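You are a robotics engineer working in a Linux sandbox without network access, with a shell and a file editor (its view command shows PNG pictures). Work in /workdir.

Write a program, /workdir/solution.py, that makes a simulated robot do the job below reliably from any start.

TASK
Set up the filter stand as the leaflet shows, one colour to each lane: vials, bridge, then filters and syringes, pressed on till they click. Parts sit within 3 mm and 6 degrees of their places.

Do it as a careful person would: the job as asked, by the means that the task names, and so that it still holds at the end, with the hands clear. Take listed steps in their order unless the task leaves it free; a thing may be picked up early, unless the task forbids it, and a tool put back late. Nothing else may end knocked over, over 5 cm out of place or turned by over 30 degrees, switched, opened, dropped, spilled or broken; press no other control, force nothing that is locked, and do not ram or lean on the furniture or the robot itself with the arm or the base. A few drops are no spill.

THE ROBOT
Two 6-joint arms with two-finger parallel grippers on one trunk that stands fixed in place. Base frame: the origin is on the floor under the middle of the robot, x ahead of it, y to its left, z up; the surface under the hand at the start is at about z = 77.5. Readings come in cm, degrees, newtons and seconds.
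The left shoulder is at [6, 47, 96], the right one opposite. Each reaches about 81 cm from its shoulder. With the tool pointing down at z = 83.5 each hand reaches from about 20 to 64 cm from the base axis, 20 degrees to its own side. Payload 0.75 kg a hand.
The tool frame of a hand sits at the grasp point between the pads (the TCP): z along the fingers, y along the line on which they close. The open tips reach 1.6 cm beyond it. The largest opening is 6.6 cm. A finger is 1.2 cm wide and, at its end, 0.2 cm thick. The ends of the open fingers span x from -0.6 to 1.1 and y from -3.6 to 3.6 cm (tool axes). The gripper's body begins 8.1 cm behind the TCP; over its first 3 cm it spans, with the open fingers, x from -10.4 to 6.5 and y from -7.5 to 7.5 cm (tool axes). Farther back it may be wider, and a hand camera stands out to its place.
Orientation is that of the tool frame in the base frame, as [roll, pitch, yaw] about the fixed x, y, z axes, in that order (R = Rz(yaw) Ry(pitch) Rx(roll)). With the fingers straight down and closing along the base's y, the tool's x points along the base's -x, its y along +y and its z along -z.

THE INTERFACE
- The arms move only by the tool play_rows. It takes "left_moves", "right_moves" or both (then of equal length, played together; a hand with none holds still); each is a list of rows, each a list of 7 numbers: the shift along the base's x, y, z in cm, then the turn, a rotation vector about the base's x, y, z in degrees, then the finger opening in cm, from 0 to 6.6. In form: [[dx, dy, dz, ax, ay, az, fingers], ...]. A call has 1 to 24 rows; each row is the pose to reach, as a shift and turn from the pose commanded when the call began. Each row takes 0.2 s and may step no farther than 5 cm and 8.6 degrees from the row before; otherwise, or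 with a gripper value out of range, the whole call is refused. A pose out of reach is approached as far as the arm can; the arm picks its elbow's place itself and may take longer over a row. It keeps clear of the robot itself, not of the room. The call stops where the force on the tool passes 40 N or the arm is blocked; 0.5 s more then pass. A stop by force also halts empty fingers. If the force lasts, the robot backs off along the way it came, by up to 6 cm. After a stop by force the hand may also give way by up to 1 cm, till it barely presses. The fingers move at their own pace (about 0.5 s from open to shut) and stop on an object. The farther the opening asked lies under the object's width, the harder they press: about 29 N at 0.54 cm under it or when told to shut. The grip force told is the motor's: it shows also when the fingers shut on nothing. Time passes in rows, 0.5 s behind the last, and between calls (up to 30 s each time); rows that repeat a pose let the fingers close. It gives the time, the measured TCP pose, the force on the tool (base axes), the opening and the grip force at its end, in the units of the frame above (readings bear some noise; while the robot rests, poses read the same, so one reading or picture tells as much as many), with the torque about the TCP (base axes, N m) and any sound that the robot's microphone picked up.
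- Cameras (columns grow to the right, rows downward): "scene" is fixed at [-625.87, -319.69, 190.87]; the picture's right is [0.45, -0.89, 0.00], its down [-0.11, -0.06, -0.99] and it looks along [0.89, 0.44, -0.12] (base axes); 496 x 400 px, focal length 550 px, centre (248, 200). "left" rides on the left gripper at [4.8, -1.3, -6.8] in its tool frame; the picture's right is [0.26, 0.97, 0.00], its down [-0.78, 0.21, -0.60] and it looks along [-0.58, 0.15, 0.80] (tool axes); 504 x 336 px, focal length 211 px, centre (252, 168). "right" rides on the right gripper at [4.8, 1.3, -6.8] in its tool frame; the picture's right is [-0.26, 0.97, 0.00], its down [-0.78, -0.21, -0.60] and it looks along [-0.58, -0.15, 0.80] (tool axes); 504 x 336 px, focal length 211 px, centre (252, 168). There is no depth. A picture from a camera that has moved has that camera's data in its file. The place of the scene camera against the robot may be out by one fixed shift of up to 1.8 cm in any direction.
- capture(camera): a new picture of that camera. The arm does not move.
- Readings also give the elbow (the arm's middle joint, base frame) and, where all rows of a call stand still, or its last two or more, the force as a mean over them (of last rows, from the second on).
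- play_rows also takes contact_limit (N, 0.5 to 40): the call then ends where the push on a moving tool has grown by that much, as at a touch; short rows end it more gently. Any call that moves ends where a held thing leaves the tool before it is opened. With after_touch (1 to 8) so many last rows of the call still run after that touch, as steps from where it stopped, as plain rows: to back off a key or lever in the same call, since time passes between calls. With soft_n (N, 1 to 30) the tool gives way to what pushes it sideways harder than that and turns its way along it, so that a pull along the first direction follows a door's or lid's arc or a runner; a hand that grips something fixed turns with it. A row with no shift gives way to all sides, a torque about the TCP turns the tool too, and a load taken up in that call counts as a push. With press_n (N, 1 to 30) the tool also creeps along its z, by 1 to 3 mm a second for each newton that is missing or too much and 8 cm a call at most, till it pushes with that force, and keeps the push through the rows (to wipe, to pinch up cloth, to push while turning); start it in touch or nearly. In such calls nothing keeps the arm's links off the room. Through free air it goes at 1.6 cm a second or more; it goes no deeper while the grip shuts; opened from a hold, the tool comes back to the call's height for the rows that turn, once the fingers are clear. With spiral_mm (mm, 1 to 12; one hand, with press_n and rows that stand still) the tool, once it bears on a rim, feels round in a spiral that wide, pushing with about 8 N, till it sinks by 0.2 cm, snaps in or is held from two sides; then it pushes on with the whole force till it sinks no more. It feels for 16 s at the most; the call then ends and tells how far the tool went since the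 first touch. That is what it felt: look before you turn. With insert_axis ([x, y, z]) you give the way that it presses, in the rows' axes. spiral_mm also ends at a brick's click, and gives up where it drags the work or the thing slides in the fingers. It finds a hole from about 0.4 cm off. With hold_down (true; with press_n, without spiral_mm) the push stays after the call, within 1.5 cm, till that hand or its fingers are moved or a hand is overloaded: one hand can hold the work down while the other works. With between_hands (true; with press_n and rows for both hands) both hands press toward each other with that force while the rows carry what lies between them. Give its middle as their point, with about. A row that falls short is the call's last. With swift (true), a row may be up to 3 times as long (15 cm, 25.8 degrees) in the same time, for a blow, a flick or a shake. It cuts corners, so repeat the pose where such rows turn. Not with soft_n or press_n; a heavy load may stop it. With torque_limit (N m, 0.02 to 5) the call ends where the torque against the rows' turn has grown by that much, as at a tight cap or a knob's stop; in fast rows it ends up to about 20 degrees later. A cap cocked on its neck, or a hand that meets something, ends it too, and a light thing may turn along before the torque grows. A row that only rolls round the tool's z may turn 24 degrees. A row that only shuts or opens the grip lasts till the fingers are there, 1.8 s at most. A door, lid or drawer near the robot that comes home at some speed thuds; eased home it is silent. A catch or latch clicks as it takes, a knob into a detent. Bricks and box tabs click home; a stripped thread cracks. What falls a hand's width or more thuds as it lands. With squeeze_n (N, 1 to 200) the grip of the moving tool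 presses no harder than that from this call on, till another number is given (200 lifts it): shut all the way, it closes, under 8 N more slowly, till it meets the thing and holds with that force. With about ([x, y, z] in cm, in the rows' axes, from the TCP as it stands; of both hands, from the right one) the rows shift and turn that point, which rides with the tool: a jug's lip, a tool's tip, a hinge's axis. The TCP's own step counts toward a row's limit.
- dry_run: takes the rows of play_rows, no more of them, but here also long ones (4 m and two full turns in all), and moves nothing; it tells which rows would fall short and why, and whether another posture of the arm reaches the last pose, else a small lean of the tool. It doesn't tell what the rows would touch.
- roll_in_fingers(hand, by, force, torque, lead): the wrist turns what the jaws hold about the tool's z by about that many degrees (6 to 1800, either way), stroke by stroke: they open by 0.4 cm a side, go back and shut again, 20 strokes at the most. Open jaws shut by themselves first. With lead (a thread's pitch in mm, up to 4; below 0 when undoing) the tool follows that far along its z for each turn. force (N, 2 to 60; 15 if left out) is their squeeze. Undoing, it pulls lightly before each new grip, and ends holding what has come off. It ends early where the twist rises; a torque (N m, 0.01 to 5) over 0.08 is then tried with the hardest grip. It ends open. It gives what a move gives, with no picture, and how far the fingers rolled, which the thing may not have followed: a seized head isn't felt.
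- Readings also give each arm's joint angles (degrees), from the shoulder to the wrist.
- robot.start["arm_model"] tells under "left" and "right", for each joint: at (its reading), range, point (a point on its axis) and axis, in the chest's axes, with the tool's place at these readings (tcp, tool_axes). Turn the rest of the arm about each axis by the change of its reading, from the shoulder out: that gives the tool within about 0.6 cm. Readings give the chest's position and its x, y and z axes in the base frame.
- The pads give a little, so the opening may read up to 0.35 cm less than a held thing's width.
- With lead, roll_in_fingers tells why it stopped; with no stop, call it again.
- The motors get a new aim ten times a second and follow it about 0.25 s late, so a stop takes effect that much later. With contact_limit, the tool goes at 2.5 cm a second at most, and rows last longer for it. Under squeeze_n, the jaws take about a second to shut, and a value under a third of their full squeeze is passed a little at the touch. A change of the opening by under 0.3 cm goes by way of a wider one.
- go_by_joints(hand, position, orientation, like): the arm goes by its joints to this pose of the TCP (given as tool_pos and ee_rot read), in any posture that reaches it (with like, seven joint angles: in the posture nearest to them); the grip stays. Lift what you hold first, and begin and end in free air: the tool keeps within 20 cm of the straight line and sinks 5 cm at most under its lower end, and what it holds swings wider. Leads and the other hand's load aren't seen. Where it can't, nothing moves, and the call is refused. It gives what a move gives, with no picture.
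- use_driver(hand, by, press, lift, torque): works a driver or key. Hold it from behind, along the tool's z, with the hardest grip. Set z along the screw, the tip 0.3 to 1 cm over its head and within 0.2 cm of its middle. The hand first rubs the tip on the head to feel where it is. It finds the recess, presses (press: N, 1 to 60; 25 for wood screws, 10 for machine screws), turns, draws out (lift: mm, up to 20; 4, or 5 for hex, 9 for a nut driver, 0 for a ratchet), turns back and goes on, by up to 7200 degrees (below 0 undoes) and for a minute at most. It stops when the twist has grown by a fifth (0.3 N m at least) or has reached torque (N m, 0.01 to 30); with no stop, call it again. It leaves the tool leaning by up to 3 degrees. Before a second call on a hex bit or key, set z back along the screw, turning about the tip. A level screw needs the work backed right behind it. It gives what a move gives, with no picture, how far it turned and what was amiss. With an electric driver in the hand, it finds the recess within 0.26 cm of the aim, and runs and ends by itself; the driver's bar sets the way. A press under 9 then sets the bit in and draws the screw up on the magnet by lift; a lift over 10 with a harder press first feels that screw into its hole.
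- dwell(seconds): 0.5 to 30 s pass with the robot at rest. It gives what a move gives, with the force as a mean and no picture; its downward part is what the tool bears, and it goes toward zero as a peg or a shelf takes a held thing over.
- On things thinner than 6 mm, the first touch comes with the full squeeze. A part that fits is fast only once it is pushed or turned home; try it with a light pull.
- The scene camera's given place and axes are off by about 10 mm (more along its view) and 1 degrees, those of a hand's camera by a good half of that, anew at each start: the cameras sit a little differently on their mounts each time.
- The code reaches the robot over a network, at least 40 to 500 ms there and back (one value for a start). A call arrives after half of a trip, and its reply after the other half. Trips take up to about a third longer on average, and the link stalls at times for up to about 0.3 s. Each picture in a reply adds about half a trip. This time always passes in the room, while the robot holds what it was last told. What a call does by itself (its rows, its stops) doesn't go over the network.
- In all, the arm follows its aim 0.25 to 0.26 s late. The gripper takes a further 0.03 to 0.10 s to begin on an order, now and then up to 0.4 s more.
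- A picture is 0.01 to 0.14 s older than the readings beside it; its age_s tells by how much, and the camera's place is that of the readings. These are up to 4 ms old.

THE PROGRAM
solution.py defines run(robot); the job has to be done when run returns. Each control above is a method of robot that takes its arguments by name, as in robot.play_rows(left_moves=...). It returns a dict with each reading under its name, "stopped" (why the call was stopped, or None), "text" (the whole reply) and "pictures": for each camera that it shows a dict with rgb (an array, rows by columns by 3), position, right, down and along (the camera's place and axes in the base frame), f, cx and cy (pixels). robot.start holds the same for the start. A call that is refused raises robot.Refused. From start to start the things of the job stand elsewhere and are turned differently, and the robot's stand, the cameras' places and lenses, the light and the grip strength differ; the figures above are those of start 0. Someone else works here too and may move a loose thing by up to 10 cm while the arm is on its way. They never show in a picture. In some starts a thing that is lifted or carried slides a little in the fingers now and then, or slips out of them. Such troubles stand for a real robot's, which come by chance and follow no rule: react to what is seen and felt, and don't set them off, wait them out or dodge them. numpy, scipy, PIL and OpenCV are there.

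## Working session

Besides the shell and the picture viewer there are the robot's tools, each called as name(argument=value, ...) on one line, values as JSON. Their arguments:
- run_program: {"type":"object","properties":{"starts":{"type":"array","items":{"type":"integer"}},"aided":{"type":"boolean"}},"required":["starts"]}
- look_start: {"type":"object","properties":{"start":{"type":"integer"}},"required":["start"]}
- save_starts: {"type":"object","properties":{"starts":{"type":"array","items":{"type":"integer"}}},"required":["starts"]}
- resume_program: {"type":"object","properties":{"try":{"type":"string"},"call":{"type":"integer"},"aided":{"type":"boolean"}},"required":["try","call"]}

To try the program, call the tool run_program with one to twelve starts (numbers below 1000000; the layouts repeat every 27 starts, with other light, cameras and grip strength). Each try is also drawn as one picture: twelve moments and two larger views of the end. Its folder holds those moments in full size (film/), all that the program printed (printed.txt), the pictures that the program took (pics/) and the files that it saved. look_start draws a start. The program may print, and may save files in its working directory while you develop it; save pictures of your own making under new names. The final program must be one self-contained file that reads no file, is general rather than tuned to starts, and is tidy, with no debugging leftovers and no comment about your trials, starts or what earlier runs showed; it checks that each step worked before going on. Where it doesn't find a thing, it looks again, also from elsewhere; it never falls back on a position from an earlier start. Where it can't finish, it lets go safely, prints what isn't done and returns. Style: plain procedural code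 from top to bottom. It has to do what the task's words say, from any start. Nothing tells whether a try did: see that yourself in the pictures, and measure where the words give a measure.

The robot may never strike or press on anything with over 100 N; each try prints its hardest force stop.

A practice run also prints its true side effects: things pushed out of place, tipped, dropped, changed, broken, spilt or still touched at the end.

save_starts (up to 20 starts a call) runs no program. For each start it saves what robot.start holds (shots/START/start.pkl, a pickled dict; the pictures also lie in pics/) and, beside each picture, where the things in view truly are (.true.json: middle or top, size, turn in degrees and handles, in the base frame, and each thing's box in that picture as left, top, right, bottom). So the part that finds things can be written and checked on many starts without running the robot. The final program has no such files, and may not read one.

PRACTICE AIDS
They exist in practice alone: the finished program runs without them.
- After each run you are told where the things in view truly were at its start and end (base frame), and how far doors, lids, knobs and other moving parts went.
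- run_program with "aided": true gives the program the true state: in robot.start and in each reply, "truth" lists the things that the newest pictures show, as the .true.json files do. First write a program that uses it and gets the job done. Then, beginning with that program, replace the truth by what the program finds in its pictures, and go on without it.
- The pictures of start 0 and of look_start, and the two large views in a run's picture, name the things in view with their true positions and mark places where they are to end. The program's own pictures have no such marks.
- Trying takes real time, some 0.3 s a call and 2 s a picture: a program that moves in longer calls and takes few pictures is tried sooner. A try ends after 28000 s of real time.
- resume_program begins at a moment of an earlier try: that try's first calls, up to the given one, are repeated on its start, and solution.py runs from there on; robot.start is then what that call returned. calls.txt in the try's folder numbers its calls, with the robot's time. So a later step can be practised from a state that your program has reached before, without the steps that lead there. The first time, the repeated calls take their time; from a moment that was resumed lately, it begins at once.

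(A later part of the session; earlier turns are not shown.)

View /workdir/runs/055_start294/film.png

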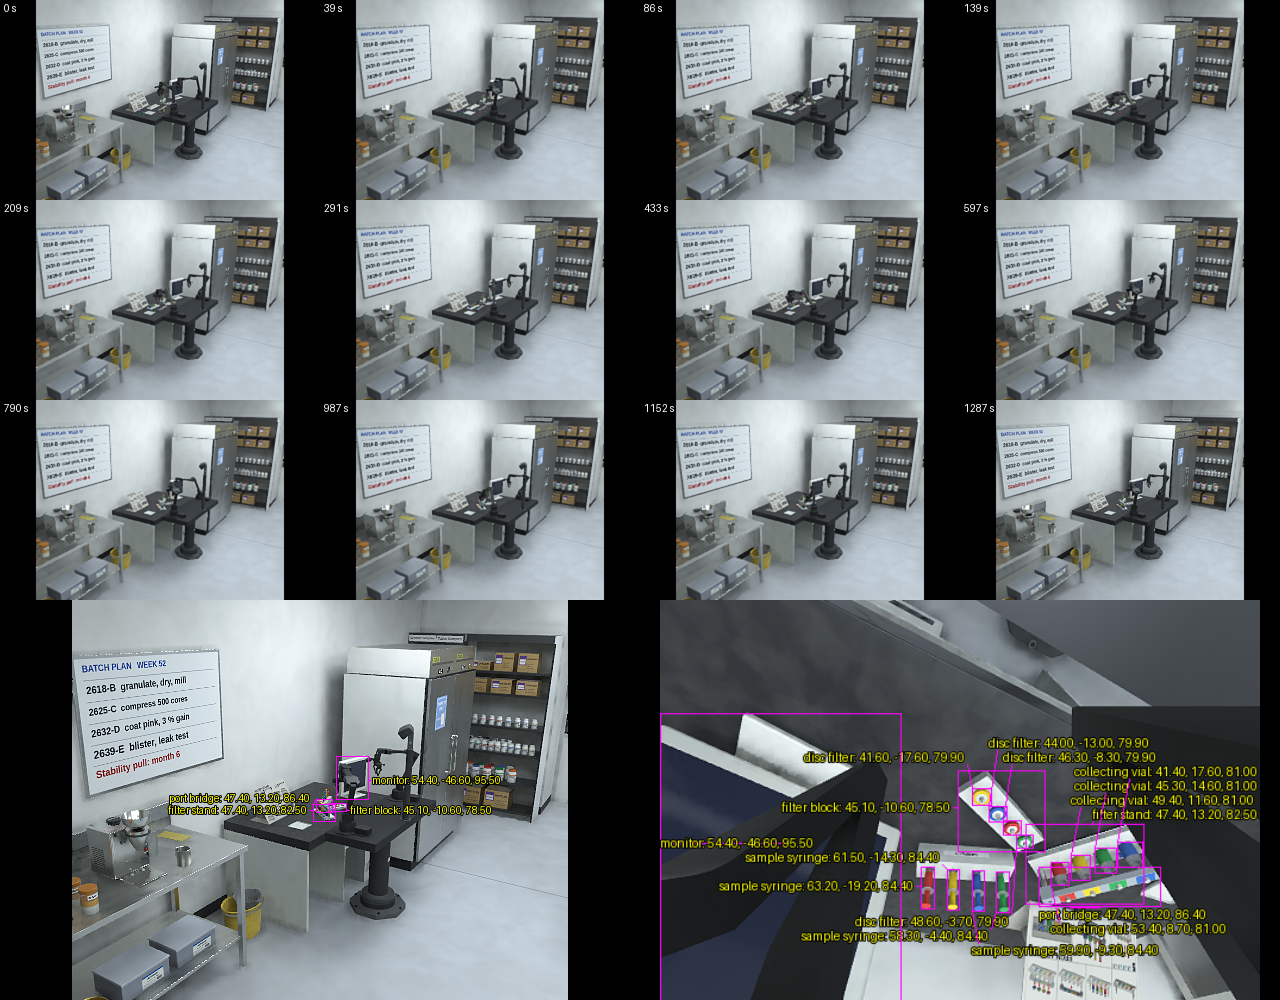

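```bash
cd /workdir && cat src/g_job.py
```

```text
# ---------------------------------------------------------------- looking

# Places to look from, for the left hand and mirrored for the right: x, y, z, and the fingers' bearing and tilt
ROUND = [(23, 44, 104, 0, 12), (27, 28, 108, 8, 20), (24, 16, 104, 0, 0), (33, 3, 106, -48, 10), (37, 12, 105, -12, 14),
         (35, 15, 103, 30, 14), HOME]
SECOND_ROUND = [(30, 62, 106, 10, 10), (40, 45, 108, 0, 10), (44, 25, 110, 0, 12), (39, 7, 108, -25, 20),
                (20, 12, 104, -70, -8)]
WOBBLE = {'hand': [.02, .02, .02, .3, .3, .3], 'bridge': [.04, .04, .02, .8, .05, .15]}


def capture(h):
    pic = picture(h, ROBOT['it'].capture(camera=h)['pictures'][h])
    ARMS[h].update(q=pic['q'], picture=pic)
    return pic


def look(h, wanted=None):
    """Takes a picture and updates all it shows. Tells of each thing: seen, missing (False) or out of sight (None)."""
    pic = capture(h)
    age(pic)
    if 'bridge' in known() and THINGS['bridge']['ends'] < np.inf and THINGS['bridge']['on'] != 'stand':
        tell_lanes(pic)
    if carried(h):
        loosen(carried(h), WOBBLE['hand'])
        notice_slip(pic, carried(h))
    seen, before = dict.fromkeys(NAMES), {name: where(name)[0] for name in known()}
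    names = [name for name in known() if name != 'monitor' and norm(before[name] - camera(pic)[0]) < 55]
    seen.update({name: track(pic, name) for name in names})
    for name in names:
        thing = THINGS[name]
        if seen[name] is False or (name == wanted and not seen[name]):
            loose = thing['on'] is None and thing['kind'] in REST
            fixed = name not in PARTS and root(name) in SUPPORTS and not seen[root(name)]
            seen[name] = (loose and refind(pic, name, 13)) or (fixed and retrack(pic, name)) or track(pic, name, FAINT)
        thing['misses'] = 0 if seen[name] else thing['misses'] + (seen[name] is False)
    for kind in ('filter', 'syringe'):
        follow_block(kind, before, seen)
    return seen


def park(h):
    return norm(jaw(h)[0] - view_pose(h, HOME)[0]) < 4 or travel(h, view_pose(h, HOME))


def survey():
    """Both hands look over the table from above; the pictures give the things' places and the arms' errors."""
    pics = []
    for h, arm in ARMS.items():
        follow(h, eased(h, [arm['q'], aim(h, *view_pose(h, HOME), arm['cal'])]))
        synchronise(h)
    for h, arm in ARMS.items():
        for view in ROUND:
            follow(h, eased(h, [arm['q'], aim(h, *view_pose(h, view), arm['cal'])]))
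            pics.append(capture(h))
        find_fingers(h, pics[-len(ROUND):])
    begin_belief()
    study(pics)
    for kind in ('filter', 'syringe'):
        place_block(kind)
    place_monitor(pics)
    map_table(pics)
    for pic in pics:
        age(pic)
        for name in known(SUPPORTS[1:]):
            track(pic, name)


def search(name):
    """Looks for a thing from many places, first with the hand that is nearer to where it last was."""
    last, pics = where(name)[0] if name in known() else shoulder('left'), []
    for views in (ROUND, SECOND_ROUND):
        for h in sorted(ARMS, key=lambda h: norm(last - shoulder(h))):
            park(OTHER[h])
            for view in views:
                if travel(h, view_pose(h, view)):
                    if look(h, name)[name]:
                        return True
                    pics.append(ARMS[h]['picture'])
            if recover(name, pics, 130):
                return True
    return recover(name, pics, 45)


# ---------------------------------------------------------------- taking and fitting one part

SEATED = {'vial': [.06, .06, .05, 1.5, 1.5, .01], 'bridge': [.08, .08, .05, 2, .2, .4],
          'filter': [.03, .03, .05, 1, 1, .01], 'syringe': [.05, .05, .05, 1.5, 1.5, .01]}
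SNAPPING = ('filter', 'syringe')
FEEL = [(0, 0), (0, 0), (.15, 0), (-.15, 0), (0, .15), (0, -.15)]


def holding(h):
    return ARMS[h]['opening'] > .4


def draw_back(h, kind):
    start = jaw(h)
    near, far = backed(start, 1, GRIPS[kind]['up'] / 4), backed(start, 4, GRIPS[kind]['up'])
    return follow(h, straight(h, start, near, .5) + straight(h, near, far, 1.5))


def viewpoint(h, target, near, rises, tried):
    """A pose by the given one, and unlike those tried, from which the camera sees the target."""
    arm, now = ARMS[h], ARMS[h]['q']
    opening, level = arm['grip'] or arm['opening'], np.cross(near[1][:, 1], UP)
    worn, scene = outfit(opening, carried(h)), surroundings(h)
    best = -3 * WORST, None
    for back, aside, up, nod in itertools.product((0, 3, 5.5, 8), (0, -3, 3, -7, 7), rises, (0, 12, 24, 36)):
        pose = near[0] - back * level + aside * near[1][:, 1] + up * UP, near[1] @ ry(nod)
        cost = 2 * norm(pose[0] - near[0]) + nod + strain(h, pose)
        cost += 60 * sum(norm(pose_gap(pose, other) / [4, 4, 4, 20, 20, 20]) < 1 for other in tried)
        if -cost > best[0] and min(gaps(h, pose, worn, scene)) > .8:
            arm['q'] = aim(h, *pose, arm['cal'])
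            pic = dict(arm['picture'], q=arm['q'], fingers=fingers(opening, 7.5))
            count = len(viewer(pic, target)(relation(pic, target)[0])[0])
            best = max(best, (min(count - 60, 0) - cost, pose), key=lambda option: option[0])
    arm['q'] = now
    return best[1]


def sight(h, target, near, rises):
    """Looks from up to three places by a pose till the target shows. Gives the names of the things that were seen."""
    tried, seen = [], set()
    while len(tried) < 3 and target not in seen:
        tried.append(viewpoint(h, target, near, rises, tried))
        if tried[-1] is None:
            break
        if travel(h, tried[-1]):
            seen |= {name for name, shown in look(h, root(target)).items() if shown}
    return seen


def inspect(name):
    """Looks at a thing from close by, with one hand and then with the other."""
    for h in ARMS:
        spot = where(name)[0]
        park(OTHER[h])
        sight(h, name, (spot, tool_rot(bearing(spot - shoulder(h)), 20)), (7, 11, 15))


def unmoved(planned, pose):
    return norm(pose_gap(planned, pose) / [1.8, 1.8, 1.8, 10, 10, 10]) < 1


def grip_pose(name, twist, hold):
    """Where the jaws go to take a thing, raised if need be so that the fingers stay off the table."""
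    pose = applied(where(name), twist, hold['pose'])
    lowest = placed(outfit(hold['wide'])[1], pose)[:, 2].min()
    return backed(pose, 0, max(0, TABLE + .05 - lowest))


def grasp(h, name, twist, hold):
    """Shuts the fingers on a thing with this hold, after three looks at it. Gives its pose in them, or None."""
    kind = THINGS[name]['kind']
    grip, planned = GRIPS[kind], grip_pose(name, twist, hold)
    ARMS[h]['grip'] = hold['wide']
    if name not in sight(h, name, backed(planned, 3, 0), (6, 9)) and THINGS[name]['on'] is None:
        search(name)
        return None
    goal = grip_pose(name, twist, hold)
    if not unmoved(planned, goal) or not travel(h, backed(goal, 4, grip['up'])) or look(h, name)[name] is False:
        return None
    goal = grip_pose(name, twist, hold)
    if not unmoved(planned, goal):
        return None
    near, above = backed(goal, 1, .3 + grip['up'] / 6), backed(goal, 0, .25)
    arrived = follow(h, straight(h, jaw(h), near, 1) + straight(h, near, above, .4))
    look(h, name)
    goal = grip_pose(name, twist, hold)
    if arrived and norm(jaw(h)[0] - backed(goal, 0, .25)[0]) < 1.1:
        centre(h, np.zeros(3), goal[0], .12)
        for _ in range(3):
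            if jaw(h)[0][2] - goal[0][2] > .1:
                sink(h, min(.6, jaw(h)[0][2] - goal[0][2]))
        pose = compose(invert(jaw(h)), where(name))
        set_grip(h, 0)
        if holding(h) and abs(ARMS[h]['opening'] - hold['width']) < .55:
            pose[0][1] -= applied(pose, twist, hold['pose'])[0][1]
            return pose
        set_grip(h, hold['wide'])
    draw_back(h, kind)
    return None


def take(h, name, twist, hold):
    pose = grasp(h, name, twist, hold)
    if pose is not None:
        put(name, h, pose, GRIPPED)
        glide(h, backed(jaw(h), 0, GRIPS[THINGS[name]['kind']]['lift']), .8)
    return pose is not None


def lower(h, name, mouth, depth):
    """Lowers a part into a mouth in small steps, till it snaps in or is so deep in it. Gives False if it sticks."""
    lag, snaps = 0, SOUNDS.count('snap')
    for _ in range(18):
        if where(name)[0][2] > mouth[2] + .1 and lag < .4:
            centre(h, THINGS[name]['pose'][0], mouth, .07)
        z = where(name)[0][2]
        step = np.clip(z - mouth[2] - .2, .25, .6)
        if not sink(h, step):
            return False
        height = where(name)[0][2] - mouth[2]
        fall = z - mouth[2] - height
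        lag = 0 if height > 0 and fall > .7 * step else max(0, lag + step - fall)
        if SOUNDS.count('snap') > snaps or height < -depth:
            return True
        if lag > (1.1 if depth > 1 or height > .3 else .8):
            break
    return False


def snap_in(h, name, spot, dip):
    snaps = SOUNDS.count('snap')
    lower(h, name, spot + dip * UP, dip + .6)
    return SOUNDS.count('snap') > snaps


def set_down(h, name, spot, dip, pose):
    """Lowers a part that doesn't snap into its seat, and on till it stands."""
    if dip and not lower(h, name, spot + dip * UP, .35):
        return False
    glide(h, backed(pose, 0, .15), .3)
    for _ in range(3):
        if where(name)[0][2] - spot[2] > .12:
            sink(h, .2)
    return where(name)[0][2] - spot[2] < .35


def let_go(h, name, place):
    kind, pose = THINGS[name]['kind'], where(name)
    set_grip(h, min(6.6, ARMS[h]['opening'] + GRIPS[kind]['loose'] - GRIPS[kind]['width']))
    if place[0] == seat(name)[0]:
        put(name, *place[:2], SEATED[kind])
    else:
        set_loose(name, pose, np.array([.06, .06, 1, 1, 1, .1]))
    if kind in SNAPPING:
        loosen('bridge', WOBBLE['bridge'])
    draw_back(h, kind)


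def seating_twist(h, name, place, scene):
    """How the part in the hand is best turned at a seat; None if the hand can't bring it there."""
    kind = THINGS[name]['kind']
    return best_twist(h, kind, seat_pose(place), invert(THINGS[name]['pose']), GRIPS[kind]['loose'], scene)[1]


def fit_part(h, name, place, offsets):
    """Carries the part in the hand to a seat and fits it there. Gives False if it is still held, or lost."""
    kind, (parent, _, dip) = THINGS[name]['kind'], place
    snapping = kind in SNAPPING and parent == seat(name)[0]
    shaded = kind == 'bridge' and parent is None and fallen(name, place[1])
    level = .15 if snapping else dip
    for offset in offsets:
        twist = seating_twist(h, name, place, surroundings(h))
        if twist is None or not holding(h):
            return False

        def jaws(rise):
            return backed(applied(seat_pose(place), twist, invert(THINGS[name]['pose'])), 0, rise)

        def hover():
            return swung(h, jaws(level), dip + .8 - level)
        planned = hover()
        seen = sight(h, parent, planned, (4, 8) if kind == 'vial' else (1.5, 4)) if parent else set()
        if parent and not seen & {parent, THINGS[parent]['on'], root(parent)}:
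            if not holding(h) or root(parent) != 'stand' or not search('stand'):
                return False
        if not holding(h) or not unmoved(planned, hover()) or not travel(h, backed(hover(), 0, 1.3)):
            continue
        glide(h, hover(), .4)
        if not holding(h) or not (shaded or look(h, name)[name] or name in seen) or not unmoved(planned, hover()):
            continue
        if not shaded and norm(pose_gap(jaw(h), hover()) / [.6, .6, .6, 1.2, 1.2, 1.2]) > 1:
            glide(h, hover(), .4)
            look(h, name)
        shift = rz(bearing(jaw(h)[1][:, 1])) @ np.r_[offset, 0]
        spot = seat_pose(place)[0] + shift
        if snapping:
            seated = snap_in(h, name, spot, dip)
        else:
            seated = set_down(h, name, spot, dip, (jaws(0)[0] + shift, jaws(0)[1]))
        if seated and holding(h):
            let_go(h, name, place)
            return True
        glide(h, jaws(dip + 1.3), .5)
    return False


def lay_down(h, name):
    """The last resort: lowers whatever the hand still holds till it meets bare table, and opens."""
    above = jaw(h)
    for spot in bare_spots(name)[:12] if holding(h) else []:
        R = tool_rot(bearing(spot[0] - shoulder(h)), 0)
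        pose = spot[0] + (.1 - (outfit(ARMS[h]['opening'], name)[1] @ R[2]).min()) * UP, R
        if travel(h, backed(pose, 0, 5)):
            above = jaw(h)
            glide(h, pose, .5)
            break
    THINGS[name].update(on=None, pose=None)
    set_grip(h, min(6.6, max(4, ARMS[h]['opening'] + 2)))
    glide(h, above)


def put_away(h, name):
    """Frees the hand of a part that wouldn't go to its seat."""
    scene = surroundings(h)
    places = (place for place in spare_seats(name)[:80] if seating_twist(h, name, place, scene) is not None)
    if not any(holding(h) and fit_part(h, name, place, FEEL[:3]) for place in itertools.islice(places, 2)):
        lay_down(h, name)


def confirm(h, name):
    """Looks whether a part that was let go is where it should be. If it shows nowhere, it counts as lost."""
    if name in known() and not look(h, name)[name] and name not in sight(h, name, jaw(h), (2, 5)) and not search(name):
        THINGS[name].update(on=None, pose=None)


def check_vials():
    """Looks from all round whether the seated vials still stand in their wells. Those that don't count as lost."""
    h = min(ARMS, key=lambda h: norm(where('stand')[0] - shoulder(h)))
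    park(OTHER[h])
    looks = [look(h) for view in ROUND if travel(h, view_pose(h, view))]
    for name in known(['vial']):
        votes = [seen[name] for seen in looks]
        THINGS[name]['misses'] = 0
        if THINGS[name]['on'] == 'stand' and votes.count(False) > votes.count(True):
            THINGS[name].update(on=None, pose=None)


def open_joints():
    """How many of the fitted filters and syringes haven't clicked home, or have popped loose since."""
    fitted = [name for name in known(SNAPPING) if THINGS[name]['on'] == seat(name)[0]]
    return len(fitted) - SOUNDS.count('snap') + SOUNDS.count('pop')


def press_again(name):
    """Grips a fitted part and presses it down till a joint clicks."""
    kind, options = THINGS[name]['kind'], []
    for h in ARMS:
        scene = surroundings(h, name, (view_pose(OTHER[h], HOME), 6.6))
        for hold in [upright_hold(kind, tilt) for tilt in (57, 64, 51, 70)]:
            cost, twist = best_twist(h, kind, where(name), hold['pose'], hold['wide'], scene)
            options.append((cost + .5 * len(options), h, twist, hold))
    cost, h, twist, hold = min(options, key=lambda option: option[0])
    if twist is not None and park(OTHER[h]) and grasp(h, name, twist, hold) is not None:
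        for _ in range(4):
            if open_joints() > 0:
                sink(h, .2)
        let_go(h, name, seat(name))


def mend(colours):
    """A filter may pop loose as its syringe clicks in. Presses the parts of these lanes again till all joints hold."""
    for kind, colour in itertools.product(('filter', 'filter', 'syringe', 'filter'), colours):
        if open_joints() > 0 and colour + ' ' + kind not in unfinished(kind):
            press_again(colour + ' ' + kind)


def deliver(name):
    """One carry of a part toward its seat."""
    taken, upset, joints_open = False, fallen(name), open_joints()
    _, h, twist, k, place = plan_righting(name) if upset else plan_route(name)
    if h is not None:
        park(OTHER[h])
        taken = take(h, name, twist, ALL_HOLDS[THINGS[name]['kind']][k])
    elif failures(name) < 2:
        inspect(name)
    if not taken or not fit_part(h, name, place, FEEL):
        FAILURES.append((name, h, k))
        upset = True
    if carried(h) and taken:
        put_away(h, name)
    if taken:
        confirm(h, name)
    doubtful = any(THINGS[vial]['misses'] > 2 for vial in known(['vial']) if THINGS[vial]['on'] == 'stand')
    if unfinished('bridge') and (doubtful or (taken and upset and name == 'bridge')):
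        check_vials()
    if open_joints() > joints_open:
        mend(name.split()[:1])


def unfinished(kind):
    return [name for name in NAMES if THINGS[name]['kind'] == kind and THINGS[name]['on'] != seat(name)[0]]


def run(robot):
    ROBOT['it'] = robot
    begin(robot.start)
    survey()
    for _ in range(45):
        step = [name for name in known(['bridge']) if THINGS[name]['on'] is None and fallen(name)]
        step = step or next(filter(None, map(unfinished, GRIPS)), [])
        names = [name for name in step if failures(name) < 5]
        if not names or failures('stand') > 1:
            break
        missing = [name for name in ['stand'] + names if name not in known()]
        if not missing:
            tipped = [name for name in names if fallen(name)]
            order = tipped + best_order([name for name in names if name not in tipped])
            deliver(min(order, key=lambda name: failures(name) // 2))
        elif not search(missing[0]):
            FAILURES.extend([(missing[0], None, None)] * 3)
    mend(COLOURS)
    for h in ARMS:
        park(h)
    left = [name for kind in GRIPS for name in unfinished(kind)] + ['a joint that popped loose'] * (open_joints() > 0)
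    print('Not fitted: ' + ', '.join(left) if left else 'The filter stand is set up.')
```

```bash
cd /workdir && cat src/f_plan.py
```

```text
# ---------------------------------------------------------------- keeping clear of things

OTHER = {'left': 'right', 'right': 'left'}
LENS = np.array(list(itertools.product((-1, 1), repeat=3))) @ ry(-36).T + [5.3, 0, -7.85]
BODY = {h: [box(2.9, 7.5, -11.4, -8.1, -.2), hull(np.r_[LENS, [[2.6, 0, -8], [2.6, 0, -10]]] - [0, 1.4 * SIDE[h], 0]),
            box(4, 2.6, -13.6, -9, -7), box(3.8, 3.8, -23, -11)] for h in SIDE}
BODY_POINTS = {h: np.r_[cloud(BODY[h])[::4], BODY[h][1][3]] for h in SIDE}
LIMB = 5.0
PLINTH = box(21.5, 45, TABLE - 10, TABLE + 5)
MARGINS = np.array([5, 1, 5, 5, 5, 5])
HOME = (21, 31, 108, -40, 4)


def view_pose(h, view):
    x, y, z, az, tilt = view
    return np.array([x, y * SIDE[h], z], float), tool_rot(az * SIDE[h], tilt)


def surroundings(h, skip=None, other=None):
    """What a hand has to keep clear of. The other hand is where it is, or at the pose and opening given."""
    things = [(where(name), THINGS[name]['kind']) for name in known() if root(name) != h and name != skip]
    pose, opening = other or (jaw(OTHER[h]), ARMS[OTHER[h]]['opening'])
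    links = chain(OTHER[h], joints(OTHER[h], *pose))[2]
    limbs = np.concatenate([np.linspace(a, b, 12) for a, b in (links[1:3], links[2:4])])
    points = np.concatenate([placed(CLOUDS[kind], at) for at, kind in things]
                            + [placed(solid[3], pose) for solid in BODY[OTHER[h]] + fingers(opening, 9.6)] + [limbs])
    boxes = [placed_planes(solid[0], at) for at, kind in things for solid in SOLIDS[kind] if len(solid[0]) == 6]
    fars = [placed(CLOUDS[THINGS[name]['kind']], where(name))[:, 0].max() for name in known() if name != 'monitor']
    return dict(points=points, radii=np.r_[np.zeros(len(points) - len(limbs)), np.full(len(limbs), LIMB)],
                boxes=np.array(boxes + [PLINTH[0]]), far=max(fars + [58]), least=.12, costs={})


def outfit(opening, load=None):
    """The fingers, and the thing that they carry, as solids and points in the jaw frame."""
    solids = fingers(opening, 9.6)
    planes = [solid[0] for solid in solids]
    points = [finger_corners(opening, s, back) for s in (-1, 1) for back in (0, 3, 6)]
    if load is not None:
        pose, kind = THINGS[load]['pose'], THINGS[load]['kind']
        planes += [placed_planes(solid[0], pose) for solid in SOLIDS[kind]]
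        points += [placed(CLOUDS[kind][::3], pose)]
    return planes, np.concatenate(points)


def gaps(h, pose, worn, scene):
    """Room left beside the hand and under it (cm). Body and forearm count double, as they are less well known."""
    local = (scene['points'] - pose[0]) @ pose[1]
    near = abs(local + [0, 0, 3]).max(1) < 24
    local, radii = local[near], scene['radii'][near]
    beside = [((local @ planes[:, :3].T + planes[:, 3]).max(1) - radii).min(initial=9)
              for planes in [solid[0] for solid in BODY[h]] + worn[0]]
    elbow, wrist = chain(h, joints(h, *pose))[2][2:4]
    offsets, along = scene['points'] - elbow, wrist - elbow
    offsets = offsets - np.clip(offsets @ along / FORE ** 2, 0, 1)[:, None] * along
    limb = (np.sqrt((offsets ** 2).sum(1)) - scene['radii']).min() - LIMB
    P = placed(np.r_[worn[1], BODY_POINTS[h]], pose)
    under = np.minimum(P[:, 2] - TABLE, (scene['boxes'][..., :3] @ P.T + scene['boxes'][..., 3:]).max(1).min(0))
    body = under[len(worn[1]):].min(), (scene['far'] + 3 + .3 * (P[:, 2] - TABLE) - P[:, 0]).min()
    return min((min(limb, *beside[:4], *body) - .3) / 2, *beside[4:]), under[:len(worn[1])].min()


def strain(h, pose):
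    """How awkward the arm's posture is at a jaw pose; infinite where the pose is out of reach."""
    cal = ARMS[h]['cal']
    true = joints(h, pose[0] - cal[12:15], pose[1])
    q = true - cal[:6] - cal[6:12] * loads(h, true)
    if min(true[2], q[2]) < 20 or q[4] < 15 or (q < LIMITS[:, 0] + MARGINS).any() or (q > LIMITS[:, 1] - MARGINS).any():
        return np.inf
    excess = np.maximum(0, [(q[1] - 60) / 3, (48 - true[2]) / 10, (32 - q[4]) / 10, (q[4] - 105) / 10,
                            (abs(q[5]) - 140) / 15, (abs(q[3]) - 100) / 25])
    return float(excess @ excess + (q[3] / 70) ** 2)


# ---------------------------------------------------------------- choosing holds and ways

# z: height of the grip on the thing; depth: how far behind that the TCP stays; width: what the shut fingers read;
# wide and loose: openings to take it and to let go; up: rise while drawing back; lift: rise till it is free;
# laid: the tilts at which a fallen thing may be laid down again
GRIPS = {
    'vial': dict(z=4.3, depth=.3, width=2.4, wide=4.8, loose=3.7, up=2, lift=3,
                 tilts=(35, 20, 46, 5, 55, 41, 28, 63), laid=(93,)),
    'bridge': dict(z=2.4, depth=.1, width=3.17, wide=5.2, loose=4.6, up=2, lift=4,
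                   tilts=(20, 5, 28, -12, 38, -28, 46, -38), laid=(90, -90)),
    'filter': dict(z=2.0, depth=.6, width=3.16, wide=4.3, loose=4.1, up=2, lift=3,
                   tilts=(25, 36, 12, 45, 51, 57), laid=(35, 60, 141)),
    'syringe': dict(z=5.7, depth=.3, width=1.54, wide=3.6, loose=3.2, up=0, lift=5.5,
                    tilts=(50, 59, 42, 68, 79), laid=(87,)),
}
# Grips on a fallen thing: the cost of fitting it so (infinite if only for moving it), point, turn, depth, width, wide
FALLEN_GRIPS = {
    'vial': [(2, [0, 0, 3.9], EYE, .75, 2.5, 4.6), (np.inf, [0, 0, 1.6], EYE, .75, 2.6, 3.8),
             (np.inf, [0, 0, 2.9], turn([90, 0, 0]), .75, 5.5, 6.6)],
    'bridge': [(30, [x, 0, 3.57], rz(az), 1.0, .85, 2.8) for x in LANES[1:3] for az in (-90, 90)]
    + [(np.inf, [x, 0, .55], rz(az), .75, 2.55, 4.0) for x in (-11.3, 11.3) for az in (-90, 90)]
    + [(np.inf, [x, 0, 2.2], turn([roll, 0, 0]), .8, 1.15, 3.0) for x in (0, -5, 5) for roll in (-90, 90)],
    'filter': [(2, [0, 0, 1.45], EYE, .8, 3.16, 4.3), (np.inf, [0, 0, 2.4], EYE, 1.2, .85, 2.2)],
    'syringe': [(2, [0, 0, 5.9], EYE, 1.0, 1.54, 3.4), (np.inf, [0, 0, 2.5], EYE, 1.0, 1.54, 2.7),
                (np.inf, [0, 0, 10.5], EYE, 1.1, .9, 2.2)],
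}
WORST, DETOUR = 50.0, 9.0
FAILURES = []


def failures(name):
    return sum(failure[0] == name for failure in FAILURES)


def make_hold(cost, tilt, point, R, depth, width, wide):
    """A way to hold a thing: the cost of fitting it so, the jaws' pose in its frame, and the openings."""
    R = R @ tool_rot(0, tilt)
    return dict(cost=cost, pose=(point - R @ [.25, 0, depth], R), width=width, wide=wide)


def upright_hold(kind, tilt, cost=0.0, x=0.0, az=0.0):
    grip = GRIPS[kind]
    point = [x, 0, grip['z'] + .07 * max(0, tilt - 63)]
    return make_hold(cost, tilt, point, rz(az), grip['depth'], grip['width'], grip['wide'])


def roomy(kind, holds):
    """Those holds in which the thing touches neither the hand's body nor the open fingers, the best first."""
    def free(hold):
        tips = np.concatenate([finger[3] for finger in fingers(hold['wide'], 6)])
        return (distance(placed(CLOUDS[kind], invert(hold['pose'])), BODY['left'] + BODY['right']) > .6
                and distance(placed(tips, hold['pose']), SOLIDS[kind]) > .03)
    return sorted(filter(free, holds), key=lambda hold: hold['cost'])


def upright_holds(kind):
    tilts = list(enumerate(GRIPS[kind]['tilts']))
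    if kind != 'bridge':
        return [upright_hold(kind, tilt, .4 * k + max(0, tilt - 60) / 4) for k, tilt in tilts]
    return roomy(kind, [upright_hold(kind, tilt, .3 * k + (x / 3.2) ** 2, x, az) for k, tilt in tilts
                        for x in (0, -3, 3, -6, 6, -9.3, 9.3) for az in (0, 180)])


def fallen_holds(kind):
    least, most = min(GRIPS[kind]['tilts']), max(GRIPS[kind]['tilts'])
    return roomy(kind, [make_hold(cost + abs(tilt - np.clip(tilt, least, most)) / 4, tilt, *grip)
                        for cost, *grip in FALLEN_GRIPS[kind] for tilt in range(-175, 180, 10)])


HOLDS = {kind: upright_holds(kind) for kind in GRIPS}
ALL_HOLDS = {kind: HOLDS[kind] + fallen_holds(kind) for kind in GRIPS}
# The freedom in taking or seating a thing, with its cost: round parts may be turned, the bridge may lean a little
TWISTS = {kind: [(0, rz(angle)) for angle in range(-180, 180, 8)] for kind in GRIPS}
TWISTS['bridge'] = [(1.5 * abs(angle), turn([angle, 0, 0])) for angle in (0, -1.5, 1.5, -3, 3)]


def applied(pose, twist, hold):
    return compose((pose[0], pose[1] @ twist), hold)


def best_twist(h, kind, pose, hold, opening, scene):
    """The cheapest way to come with a hold to a thing at this pose, grip or let go there, and leave: cost, twist."""
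    key = kind, opening, np.r_[pose[0], pose[1].ravel(), hold[0], hold[1].ravel()].tobytes()
    if key not in scene['costs']:
        grip, options, best = GRIPS[kind], [], (np.inf, None)
        stops = (0, .5), (0, grip['lift']), (4, grip['up']), (2, grip['up'] / 2)
        for cost, twist in TWISTS[kind]:
            jaws = applied(pose, twist, hold)
            if abs(jaws[1][2, 1]) < .25 and jaws[1][2, 2] < .3 and strain(h, backed(jaws, *stops[0])) < WORST:
                poses = [backed(jaws, *stop) for stop in stops]
                options.append((cost + 100 * jaws[1][2, 1] ** 2 + max(strain(h, at) for at in poses[:3]), twist, poses))
        worn = outfit(opening) if options else None
        for cost, twist, poses in sorted(options, key=lambda option: option[0]):
            least, total = np.full(2, 9.0), cost
            for at in poses:
                if total < best[0]:
                    least = np.minimum(least, gaps(h, at, worn, scene))
                    lack = np.maximum(0, [1.3, .45] - least)
                    total = cost + 8 * lack @ lack if (least > scene['least']).all() else np.inf
            if total < best[0]:
                best = total, twist
        scene['costs'][key] = best
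    return scene['costs'][key]


def plan_carry(name, start, goal, scenes, limit):
    """The best way to carry a thing from one pose to another: cost, hand, twist for taking it, number of the hold."""
    kind, best = THINGS[name]['kind'], (limit, None, None, None)
    for (k, hold), h in itertools.product(enumerate(HOLDS[kind]), ARMS):
        cost = hold['cost'] + 4 * FAILURES.count((name, h, k))
        if cost < best[0]:
            cost += best_twist(h, kind, goal, hold['pose'], GRIPS[kind]['loose'], scenes[h])[0]
        if cost < best[0]:
            here, twist = best_twist(h, kind, start, hold['pose'], hold['wide'], scenes[h])
            if cost + here < best[0]:
                best = cost + here, h, twist, k
    return best


def seat(name):
    """Where a part belongs: what it sits on, its pose on that, and how far under the mouth that lies."""
    kind, colour = THINGS[name]['kind'], THINGS[name]['colour']
    if kind == 'bridge':
        return 'stand', (7.1 * UP, EYE), 3.0
    if kind == 'syringe':
        return COLOURS[colour] + ' filter', (2.13 * UP, EYE), .67
    if kind == 'filter':
        return 'bridge', (np.array([LANES[colour], 0, 2.85]), EYE), .75
    return 'stand', (np.array([LANES[colour], 0, .65]), EYE), 1.25


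def seat_pose(place):
    return compose(where(place[0]), place[1])


def bare_spots(name, tilt=0):
    """Unlike poses at which a part would rest on bare table at this tilt, the handiest first."""
    kind, apart = THINGS[name]['kind'], 7 if name == 'bridge' else 3.9
    taken, middle, spots = clutter(name), (where(name)[0] + where('stand')[0])[:2] / 2, []
    for yaw in range(0, 360, 20) if tilt or kind == 'bridge' else [0]:
        options = []
        for spot in np.argwhere(BARE[::2, ::2]) * 2 + BARE_CORNER:
            pose = lying(kind, spot, yaw, tilt, MIDDLES[kind][0])
            points = placed(CLOUDS[kind][::3], pose)[:, :2]
            cells = (points - BARE_CORNER).round().astype(int)
            if (cells >= 0).all() and (cells < BARE.shape).all() and BARE[tuple(cells.T)].all():
                room = taken.query(points)[0].min()
                options += [(norm(spot - middle) + 60 / room, pose)] if room > 2.5 else []
        while options:
            spots.append(min(options, key=lambda option: option[0]))
            options = [option for option in options if norm(option[1][0] - spots[-1][1][0]) > apart]
    return [pose for _, pose in sorted(spots, key=lambda spot: spot[0])]


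def spare_seats(name):
    """Where a part may wait for another hand or hold: an empty hole of its block, or bare table."""
    kind = THINGS[name]['kind']
    if kind + ' block' not in THINGS:
        return [(None, pose, 0.0) for pose in bare_spots(name)]
    places = [(kind + ' block', (np.array([x, 0, REST[kind]]), EYE), 1.0 if kind == 'filter' else 3.0) for x in SLOTS]
    return [place for place in places if place[0] in known()
            and all(norm(where(other)[0] - seat_pose(place)[0]) > 2 for other in known([kind]) if other != name)]


def plan_route(name):
    """The next carry on a part's best route to its seat: the route's cost, hand, twist, hold, and the seat to go to."""
    kind, start, goal = THINGS[name]['kind'], where(name), seat_pose(seat(name))
    scenes = {h: surroundings(h, name, (view_pose(OTHER[h], HOME), 6.6)) for h in ARMS}
    best = *plan_carry(name, start, goal, scenes, WORST), seat(name)
    if best[0] > DETOUR + 5 and all(plan_carry(name, end, end, scenes, 2 * WORST)[1] for end in (start, goal)):
        tried = 0
        for place in spare_seats(name):
            second = plan_carry(name, seat_pose(place), goal, scenes, best[0] - DETOUR)
            first = plan_carry(name, start, seat_pose(place), scenes, best[0] - DETOUR - second[0])
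            if first[1] and second[1]:
                best = DETOUR + first[0] + second[0], *first[1:], place
            tried += best[1] is not None
            if tried > (60 if kind == 'bridge' else 6):
                break
    return best


def plan_righting(name):
    """As plan_route, for a fallen part. Its route may also lead over handier ways of lying on the table."""
    kind, holds = THINGS[name]['kind'], ALL_HOLDS[THINGS[name]['kind']]
    scenes = {h: surroundings(h, name, (view_pose(OTHER[h], HOME), 6.6)) for h in ARMS}
    first, least = {}, np.array([-.1 - .12 * failures(name), -.1])
    for (k, hold), h in itertools.product(enumerate(holds), ARMS):
        tight = dict(scenes[h], least=least, costs={})
        cost, twist = best_twist(h, kind, where(name), hold['pose'], hold['wide'], tight)
        first[h, k] = cost + 4 * FAILURES.count((name, h, k)) + 6 * np.isinf(hold['cost']), twist
    moves = [(h, k) for rank, (h, k) in enumerate(sorted(first, key=lambda move: first[move][0]))
             if rank < 40 or k < 30 or len(HOLDS[kind]) <= k and holds[k]['cost'] < np.inf]
    places = [seat(name)] + spare_seats(name)[:36 if kind == 'bridge' else 4]
    places += [(None, pose, 0.0) for tilt in GRIPS[kind]['laid'] for pose in bare_spots(name, tilt)[:54]]
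    costs = np.array([[best_twist(h, kind, pose, holds[k]['pose'], holds[k]['wide'], scenes[h])[0] for h, k in moves]
                      for pose in map(seat_pose, places)])
    costs[0] += [holds[k]['cost'] for h, k in moves]
    onward = np.r_[0, np.full(len(places) - 1, np.inf)]
    for _ in range(3):
        onward[1:] = DETOUR + (costs[1:] + (costs + onward[:, None]).min(0)).min(1)
    total = costs + onward[:, None] + [first[move][0] for move in moves]
    total[0] += np.inf if kind == 'bridge' else 0
    i, j = np.unravel_index(total.argmin(), total.shape)
    return total[i, j], moves[j][0] if total[i, j] < np.inf else None, first[moves[j]][1], moves[j][1], places[i]


def best_order(names):
    """An order of fitting these parts in which none stands in the way of another."""
    queue, seen = [(0.0, [])], set()
    while len(queue[0][1]) < len(names):
        cost, order = heapq.heappop(queue)
        if frozenset(order) not in seen:
            seen.add(frozenset(order))
            real = {name: THINGS[name] for name in order}
            THINGS.update({name: dict(THINGS[name], on=seat(name)[0], pose=seat(name)[1]) for name in order})
            for name in set(names) - set(order):
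                heapq.heappush(queue, (cost + plan_route(name)[0] - 5, order + [name]))
            THINGS.update(real)
    return queue[0][1]


def room_along(h, stops, worn, scene, ends):
    """By how much a way through these joint readings keeps the room wanted, and the least room on it."""
    path = [q for a, b in zip(stops, stops[1:]) for q in between(h, a, b, 2.5, 8)]
    poses = [true_pose(h, q, ARMS[h]['cal']) for q in stops[:1] + path]
    gone = np.cumsum([max(norm(gap[:3]), norm(gap[3:]) / 6) for gap in map(pose_gap, poses, poses[1:])])
    room = np.array([min(gaps(h, pose, worn, scene)) for pose in poses[1:]])
    leaving, arriving = .7 * ends[0] + .12 * (gone - 4).clip(0), .7 * ends[1] + .12 * (gone[-1] - gone - 4).clip(0)
    wanted = np.minimum(2, np.minimum(leaving, arriving))
    return (room - wanted).min(), room.min() - min(.2, *ends)


def find_way(h, goal):
    """Joint readings at which to stop on a clear way to the goal: lifted by the shoulder, or by way of home."""
    arm = ARMS[h]
    worn, scene = outfit(max(arm['opening'], arm['grip']), carried(h)), surroundings(h)
    start, home = arm['q'], aim(h, *view_pose(h, HOME), arm['cal'])
    ends = [min(gaps(h, true_pose(h, q, arm['cal']), worn, scene)) for q in (start, goal)]

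    def lifted(q, rise):
        reach = norm((chain(h, q)[0] - shoulder(h))[:2])
        return [q - [0, min(35, np.degrees(rise / reach)), 0, 0, 0, 0]] if rise else []
    best = -np.inf, None
    rises = sorted(((a, b) for a in (0, 5, 11, 19) for b in (0, 5, 11, 19)), key=sum)
    for middle in ([], [home]):
        for a, b in rises:
            stops = [start] + lifted(start, a) + middle + lifted(goal, b) + [goal]
            margin, room = room_along(h, stops, worn, scene, ends)
            if margin >= 0:
                return stops
            if room >= 0 and margin > best[0]:
                best = margin, stops
    return best[1] if ends[1] > -.2 else None


def carried(h):
    return next((name for name in known() if THINGS[name]['on'] == h), None)


def travel(h, pose):
    arm = ARMS[h]
    if not arm['exact']:
        synchronise(h)
    stops = find_way(h, aim(h, *pose, arm['cal'])) if np.isfinite(strain(h, pose)) else None
    return stops is not None and follow(h, eased(h, stops))


def eased(h, stops):
    path = []
    for a, b in zip(stops, stops[1:]):
        n = 1 + int(np.ceil(1.3 * len(between(h, a, b, 4.5, 8))))
        t = np.arange(1, n + 1) / n
        path += [a + (b - a) * v for v in t - .11 * np.sin(2 * np.pi * t)]
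    return path
```

```bash
cd /workdir && cat src/d_move.py; cat dev/an.py; cat dev/a3.py; cat dev/tail.py
```

```text
# ---------------------------------------------------------------- driving the arms

ROBOT = {}
ARMS = {'left': {}, 'right': {}}
SOUNDS = []


def read_pose(reply, h):
    axes = Rot.from_euler('xyz', reply[h + '_ee_rot'], degrees=True).as_matrix()
    return np.array(reply[h + '_tool_pos'], float), axes


def note(reply):
    for h, arm in ARMS.items():
        arm.update(q=joints(h, *read_pose(reply, h)), opening=reply[h + '_opening'])
    SOUNDS.extend(re.findall('snap|click|pop|thud', str(reply.get('heard'))))


def jaw(h):
    return true_pose(h, ARMS[h]['q'], ARMS[h]['cal'])


def friction(h, q):
    """How far each joint sags from its command, and the half width of the band in which it sticks."""
    p, R, points, _ = chain(h, q)
    reach = norm((p - 12 * R[:, 2] - points[0])[:2]) - 33
    low = np.array([-.2, -.1 + .02 * reach, 0, -.1, -.15, -.1])
    high = np.array([.2, 1.4 + .06 * reach, .85, .1, .25, .1])
    return (low + high) / 2, (high - low) / 2


def between(h, a, b, shift, angle):
    """Joint steps from a to b, none of which moves the tool by more than shift or angle."""
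    n = max(1, int(np.ceil(abs(b - a).max() / 12)))
    while True:
        path = [a + (b - a) * k / n for k in range(n + 1)]
        poses = [chain(h, q)[:2] for q in path]
        steps = [pose_gap(u, v) for u, v in zip(poses, poses[1:])]
        worst = max(max(norm(step[:3]) / shift, norm(step[3:]) / angle) for step in steps)
        if worst <= 1:
            return path[1:]
        n = max(n + 1, int(n * worst))


def play(h, commands):
    """Plays joint commands as rows. Gives False if the arm was stopped on its way."""
    arm = ARMS[h]
    path = [q for a, b in zip([arm['command']] + commands, commands) for q in between(h, a, b, 4.8, 8.3)]
    for i in range(0, len(path), 24):
        p0, R0 = chain(h, arm['command'])[:2]
        poses = [chain(h, q)[:2] for q in path[i:i + 24]]
        rows = [[float(v) for v in (*(p - p0), *unturn(R @ R0.T), arm['grip'])] for p, R in poses]
        try:
            reply = ROBOT['it'].play_rows(**{h + '_moves': rows})
        except ROBOT['it'].Refused:
            return False
        note(reply)
        arm['command'] = path[i:i + 24][-1]
        if reply['stopped'] or 'out of reach' in reply['text'] or norm(read_pose(reply, h)[0] - poses[-1][0]) > 9:
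            arm.update(command=arm['q'].copy(), lead=np.zeros(6), exact=False)
            return False
    return True


def follow(h, path):
    """Takes the arm through these joint readings, commanding ahead by sag and friction."""
    arm = ARMS[h]
    commands = []
    for last, q in zip([arm['q']] + path, path):
        arm['lead'] = np.clip(arm['lead'] + (q - last) / .06, -1, 1)
        sag, band = friction(h, q)
        commands.append(q - sag + arm['lead'] * band)
    return play(h, commands + commands[-1:])


def straight(h, start, goal, step):
    """Joint readings along the straight line between two poses of the jaws."""
    gap = pose_gap(start, goal)
    n = int(np.ceil(max(norm(gap[:3]) / step, norm(gap[3:]) / 5, .1)))
    return [aim(h, *nudge(start, gap * k / n), ARMS[h]['cal']) for k in range(1, n + 1)]


def glide(h, goal, step=1.5):
    return follow(h, straight(h, jaw(h), goal, step))


def synchronise(h):
    """Makes the commanded pose known again, which it isn't at the start or after a stop."""
    arm = ARMS[h]
    q = arm['q'] - friction(h, arm['q'])[0]
    p, R = chain(h, q)[:2]
    try:
        reply = ROBOT['it'].go_by_joints(hand=h, position=p.tolist(), like=np.insert(q, 2, 0).tolist(),
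                                         orientation=Rot.from_matrix(R).as_euler('xyz', degrees=True).tolist())
    except ROBOT['it'].Refused:
        return
    note(reply)
    arm.update(command=q, lead=np.zeros(6), exact=not reply['stopped'])


def inch(h, dq, rows=2):
    """A small step of single joints from the last command; the others rest amid their friction."""
    arm = ARMS[h]
    lead = np.where(abs(dq) > .02, np.sign(dq), 0)
    start = arm['command'] + (lead - arm['lead']) * friction(h, arm['q'])[1] * [.8, .85, .58, .8, .8, .8]
    arm['lead'] = lead
    return play(h, [start + dq * k / rows for k in range(1, rows + 1)] + [start + dq])


def levers(h, point):
    """How far a point that rides with the tool goes for a degree of each joint."""
    points, axes = chain(h, ARMS[h]['q'])[2:]
    return np.radians(np.cross(axes, point - points)).T


def centre(h, offset, spot, tolerance):
    """Brings a point given in the jaw frame over a spot, where the shoulder alone will lower it."""
    for _ in range(5):
        p, R = jaw(h)
        point = p + R @ offset
        J = levers(h, point)
        miss = spot - point
        miss = miss[:2] - J[:2, 1] * miss[2] / J[2, 1]
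        if norm(miss) < tolerance:
            return True
        A = J[:2, [0, 2]] - np.outer(J[:2, 1], J[2, [0, 2]]) / J[2, 1]
        dq = np.linalg.solve(A.T @ A + .004 * np.eye(2), A.T @ miss)
        dq = np.clip(dq * (abs(dq) * np.linalg.norm(A, axis=0) > .5 * tolerance), -.5, .5) * [.9, .75]
        if not inch(h, np.array([dq[0], 0, dq[1], 0, 0, 0])):
            break
    return False


def sink(h, depth):
    """Lowers the tool by the shoulder alone, which pushes straight down and not aside."""
    dq = depth / -levers(h, jaw(h)[0])[2, 1]
    return inch(h, np.array([0, dq, 0, 0, 0, 0]), int(np.ceil(depth / .2)))


def swung(h, pose, rise):
    """The pose from which the shoulder alone lowers the jaws by rise to the given one."""
    q = aim(h, *pose, ARMS[h]['cal'])
    return true_pose(h, q - [0, np.degrees(rise / norm((pose[0] - shoulder(h))[:2])), 0, 0, 0, 0], ARMS[h]['cal'])


def set_grip(h, opening):
    ARMS[h]['grip'] = opening
    inch(h, np.zeros(6), 3)
    if opening > 0 and abs(ARMS[h]['opening'] - opening) > .3:
        inch(h, np.zeros(6), 3)
exec(open('/workdir/dev/lib.py').read())
def restore(L,i):
    begin(L[0][2])
    for j in range(i,-1,-1):
        if 'belief' in L[j][2]:
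            T,A,C=L[j][2]['belief'][:3]
            for n,(on,pose) in T.items(): THINGS[n].update(on=on,pose=pose)
            for h in A: ARMS[h].update(pickle.loads(pickle.dumps(A[h])))
            COV[:]=C; return j
def tr(r,name):
    k=THINGS[name]['kind']; p=r['state'][name][0] if name in r.get('state',{}) else where(name)[0]
    c=[x for x in r.get('truth',[]) if TN.get(x['name'])==k]
    return min(c,key=lambda x:norm(p-np.r_[x['centre'][:2],x['foot_top_z'][0]])) if c else None
if __name__=='__main__' and len(sys.argv)>2 and sys.argv[0].endswith('an.py'):
    L=loadlog(sys.argv[1])
    for span_ in sys.argv[2:]:
      a,b=map(int,span_.split('-')); lastq={}
      for i in range(a,b+1):
        n,kw,r=L[i]; restore(L,i)
        if n=='capture': print(i,'capture'); continue
        h='left' if 'left_moves' in kw or kw.get('hand')=='left' else 'right'
        q=joints(h,*read_pose(r,h)); s='%d %s %2d dq %s F %s op %.2f'%(i,h[0],len(kw.get(h+'_moves',[])),q-lastq.get(h,q),np.round(r[h+'_wrist_force']),r[h+'_opening']); lastq[h]=q
        for name,p in r['state'].items():
            if THINGS[seat(name)[0]]['pose'] is None: continue
            g=seat_pose(seat(name)); s+=' | est %s tilt %.1f'%(p[0]-g[0],np.degrees(np.arccos(min(1,p[1][2,2]))))
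            x=tr(r,name); st=[y for y in r.get('truth',[]) if y['name']=='filter stand']; st=st or [y for y in alltruth(L[:i]) if y['name']=='filter stand'][-1:]
            if x and st:
                c=THINGS[name]['colour']; gx=np.array(st[0]['centre'][:2])+rz(bearing(where('stand')[1][:,0]))[:2,0]*(LANES[c] if c is not None else 0)
                z0={'vial':.65,'bridge':7.1,'filter':9.95,'syringe':12.08}[THINGS[name]['kind']]+TABLE
                s+=' true %s t%s'%(np.r_[x['centre'][:2]-gx,x['foot_top_z'][0]-z0],x['tilt'])
        print(s.replace('[ ','[').replace('  ',' ').replace('  ',' '),r.get('heard') or '')
def commands(L):
    cmd={h:read_pose(L[0][2],h) for h in ARMS}; out={}
    for i,(n,kw,r) in enumerate(L):
        if n=='go_by_joints': cmd[kw['hand']]=(np.array(kw['position']),Rot.from_euler('xyz',kw['orientation'],degrees=True).as_matrix())
        if n=='play_rows':
            for h in ARMS:
                if h+'_moves' in kw:
                    w=np.array(kw[h+'_moves'][-1]); cmd[h]=(cmd[h][0]+w[:3],turn(w[3:6])@cmd[h][1]); out[i]=(h,joints(h,*cmd[h]),joints(h,*read_pose(r,h)),len(kw[h+'_moves']))
    return out
def scatter(x,y,c=None,label='',xl=None,yl=None,w=400,hh=300):
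    im=np.full((hh,w,3),255,np.uint8); xl=xl or (min(x),max(x)); yl=yl or (min(y),max(y))
    X=lambda a,b:(int(35+(a-xl[0])/(xl[1]-xl[0])*(w-45)),int(hh-20-(b-yl[0])/(yl[1]-yl[0])*(hh-40)))
    for lim,ax in((xl,0),(yl,1)):
        st=min([s for s in(.01,.02,.05,.1,.2,.5,1,2,5,10,20,50) if (lim[1]-lim[0])/s<9])
        for v in np.arange(np.ceil(lim[0]/st)*st,lim[1],st):
            a,b=(X(v,yl[0]),X(v,yl[1])) if ax==0 else (X(xl[0],v),X(xl[1],v)); cv2.line(im,a,b,(150,)*3 if abs(v)<1e-9 else (225,)*3); cv2.putText(im,'%g'%round(v,3),(a[0]-10,a[1]+14) if ax==0 else (2,a[1]+4),0,.35,(0,0,0))
    c=np.zeros(len(x)) if c is None else np.array(c,float); C=cv2.applyColorMap((255*(c-c.min())/(np.ptp(c)+1e-9)).astype(np.uint8),cv2.COLORMAP_JET)[:,0]
    for a,b,k in zip(x,y,C): cv2.circle(im,X(a,b),2,k.tolist(),-1)
    cv2.putText(im,label,(40,14),0,.45,(0,0,0)); return im
exec(open('/workdir/dev/an.py').read())
ims=[];lab=[]
for spec in sys.argv[3:]:
  run,calls=spec.split(':'); L=loadlog(run)
  for i in map(int,calls.split(',')):
    while L[i][0]!='capture': i+=1
    restore(L,i); h=L[i][1]['camera']; pic=picture(h,L[i][2]['pictures'][h]); ARMS[h]['q']=pic['q']
    ims.append(overlay(pic,2 if float(sys.argv[2])>1 else 1)); lab.append(run.split('start')[-1]+':'+str(i))
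mont(ims,'/workdir/view/a.png',int(sys.argv[1]),float(sys.argv[2])/(2 if float(sys.argv[2])>1 else 1),lab)


# ---- dev only
import pickle, time, traceback, copy
np.set_printoptions(precision=2, suppress=True, linewidth=200)
LOG, TRACE = [], []
def say(*a): TRACE.append('%3d %s' % (len(LOG) - 1, ' '.join(str(v) for v in a)))
class Spy:
    def __init__(s, r): s.r = r; s.start = r.start; s.Refused = r.Refused; LOG.append(('start', {}, dict(r.start)))
    def __getattr__(s, name):
        def f(**kw):
            if len(LOG) > 1500: raise RuntimeError('too many calls')
            try: r = getattr(s.r, name)(**kw)
            except s.r.Refused as e: say('REFUSED', name, e); raise
            LOG.append((name, kw, dict(r)))
            if name != 'capture':
                old = {h: dict(a) for h, a in ARMS.items()}; n0 = len(SOUNDS); note(r); del SOUNDS[n0:]
                LOG[-1][2]['state'] = {n: where(n) for n in known() if root(n) in ARMS}
                for h in ARMS: ARMS[h].update(old[h])
            if r.get('stopped') or r.get('heard') or 'out of reach' in r['text']: say('   !!', name, r.get('stopped'), r.get('heard'), 'REACH' * ('out of reach' in r['text']))
            return r
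        return f
def _traced(fname):
    g = globals()[fname]
    def f(*a, **k):
        t = time.process_time(); say(' ' * _traced.d + fname, *[v for v in a if isinstance(v, (str, float, int))]); _traced.d += 1
        try: r = g(*a, **k)
        finally: _traced.d -= 1
        n = len(TRACE)
        if fname in ('look', 'survey'):
            LOG[-1][2]['belief'] = copy.deepcopy(({n: (t['on'], t['pose']) for n, t in THINGS.items()}, {h: {k: v for k, v in a.items() if k != 'picture'} for h, a in ARMS.items()}, COV.copy(), BARE.copy()))
        out = ''.join(sorted(''.join(w[0] for w in n.split()) + ' ' for n in r)) if isinstance(r, set) else ' '.join(''.join(w[0] for w in n.split()) + '!' * (not v) for n, v in r.items() if v is not None) if isinstance(r, dict) else '' if fname == 'survey' else [v for v in r if isinstance(v, (str, float, int))] if isinstance(r, tuple) else r
        if TRACE[-1].split()[1] == fname and '->' not in TRACE[-1]: TRACE[-1] += ' -> %s' % (out,)
        else: say(' ' * _traced.d + fname, '->', out)
        return r
    globals()[fname] = f
_traced.d = 0
for _f in 'survey look take fit_part deliver lower set_down snap_in put_away search press_again lay_down'.split():
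    if _f in globals() and _f != 'put': _traced(_f)
_travel = travel
def travel(h, pose):
    r = _travel(h, pose)
    if not r: say('   travel FAILED', h, pose[0])
    return r
_take = take
def take(h, name, twist, hold):
    g = applied(where(name), twist, hold['pose']); say('  plan', h, name, 'at', where(name)[0], 'tilt %.0f az %.0f' % (np.degrees(np.arccos(-g[1][2, 2])), bearing(np.cross(g[1][:, 1], UP))))
    return _take(h, name, twist, hold)
_put = put
def put(name, on, pose, sigma):
    if on is None and 'belief' in str([k for r in LOG[:30] for k in r[2]]): say('   put', name, pose[0], 'was', where(name)[0] if THINGS[name]['pose'] is not None else None)
    _put(name, on, pose, sigma)
_run = run
def run(robot):
    try: _run(Spy(robot))
    except Exception: traceback.print_exc(); TRACE.append(traceback.format_exc())
    finally:
        pickle.dump(LOG, open('log.pkl', 'wb')); open('trace.txt', 'w').write('\n'.join(TRACE) + '\n')
        print('calls', len(LOG), 'cpu %.0f' % time.process_time(), 'heard', [r.get('heard') for n, k, r in LOG if r.get('heard')])
```

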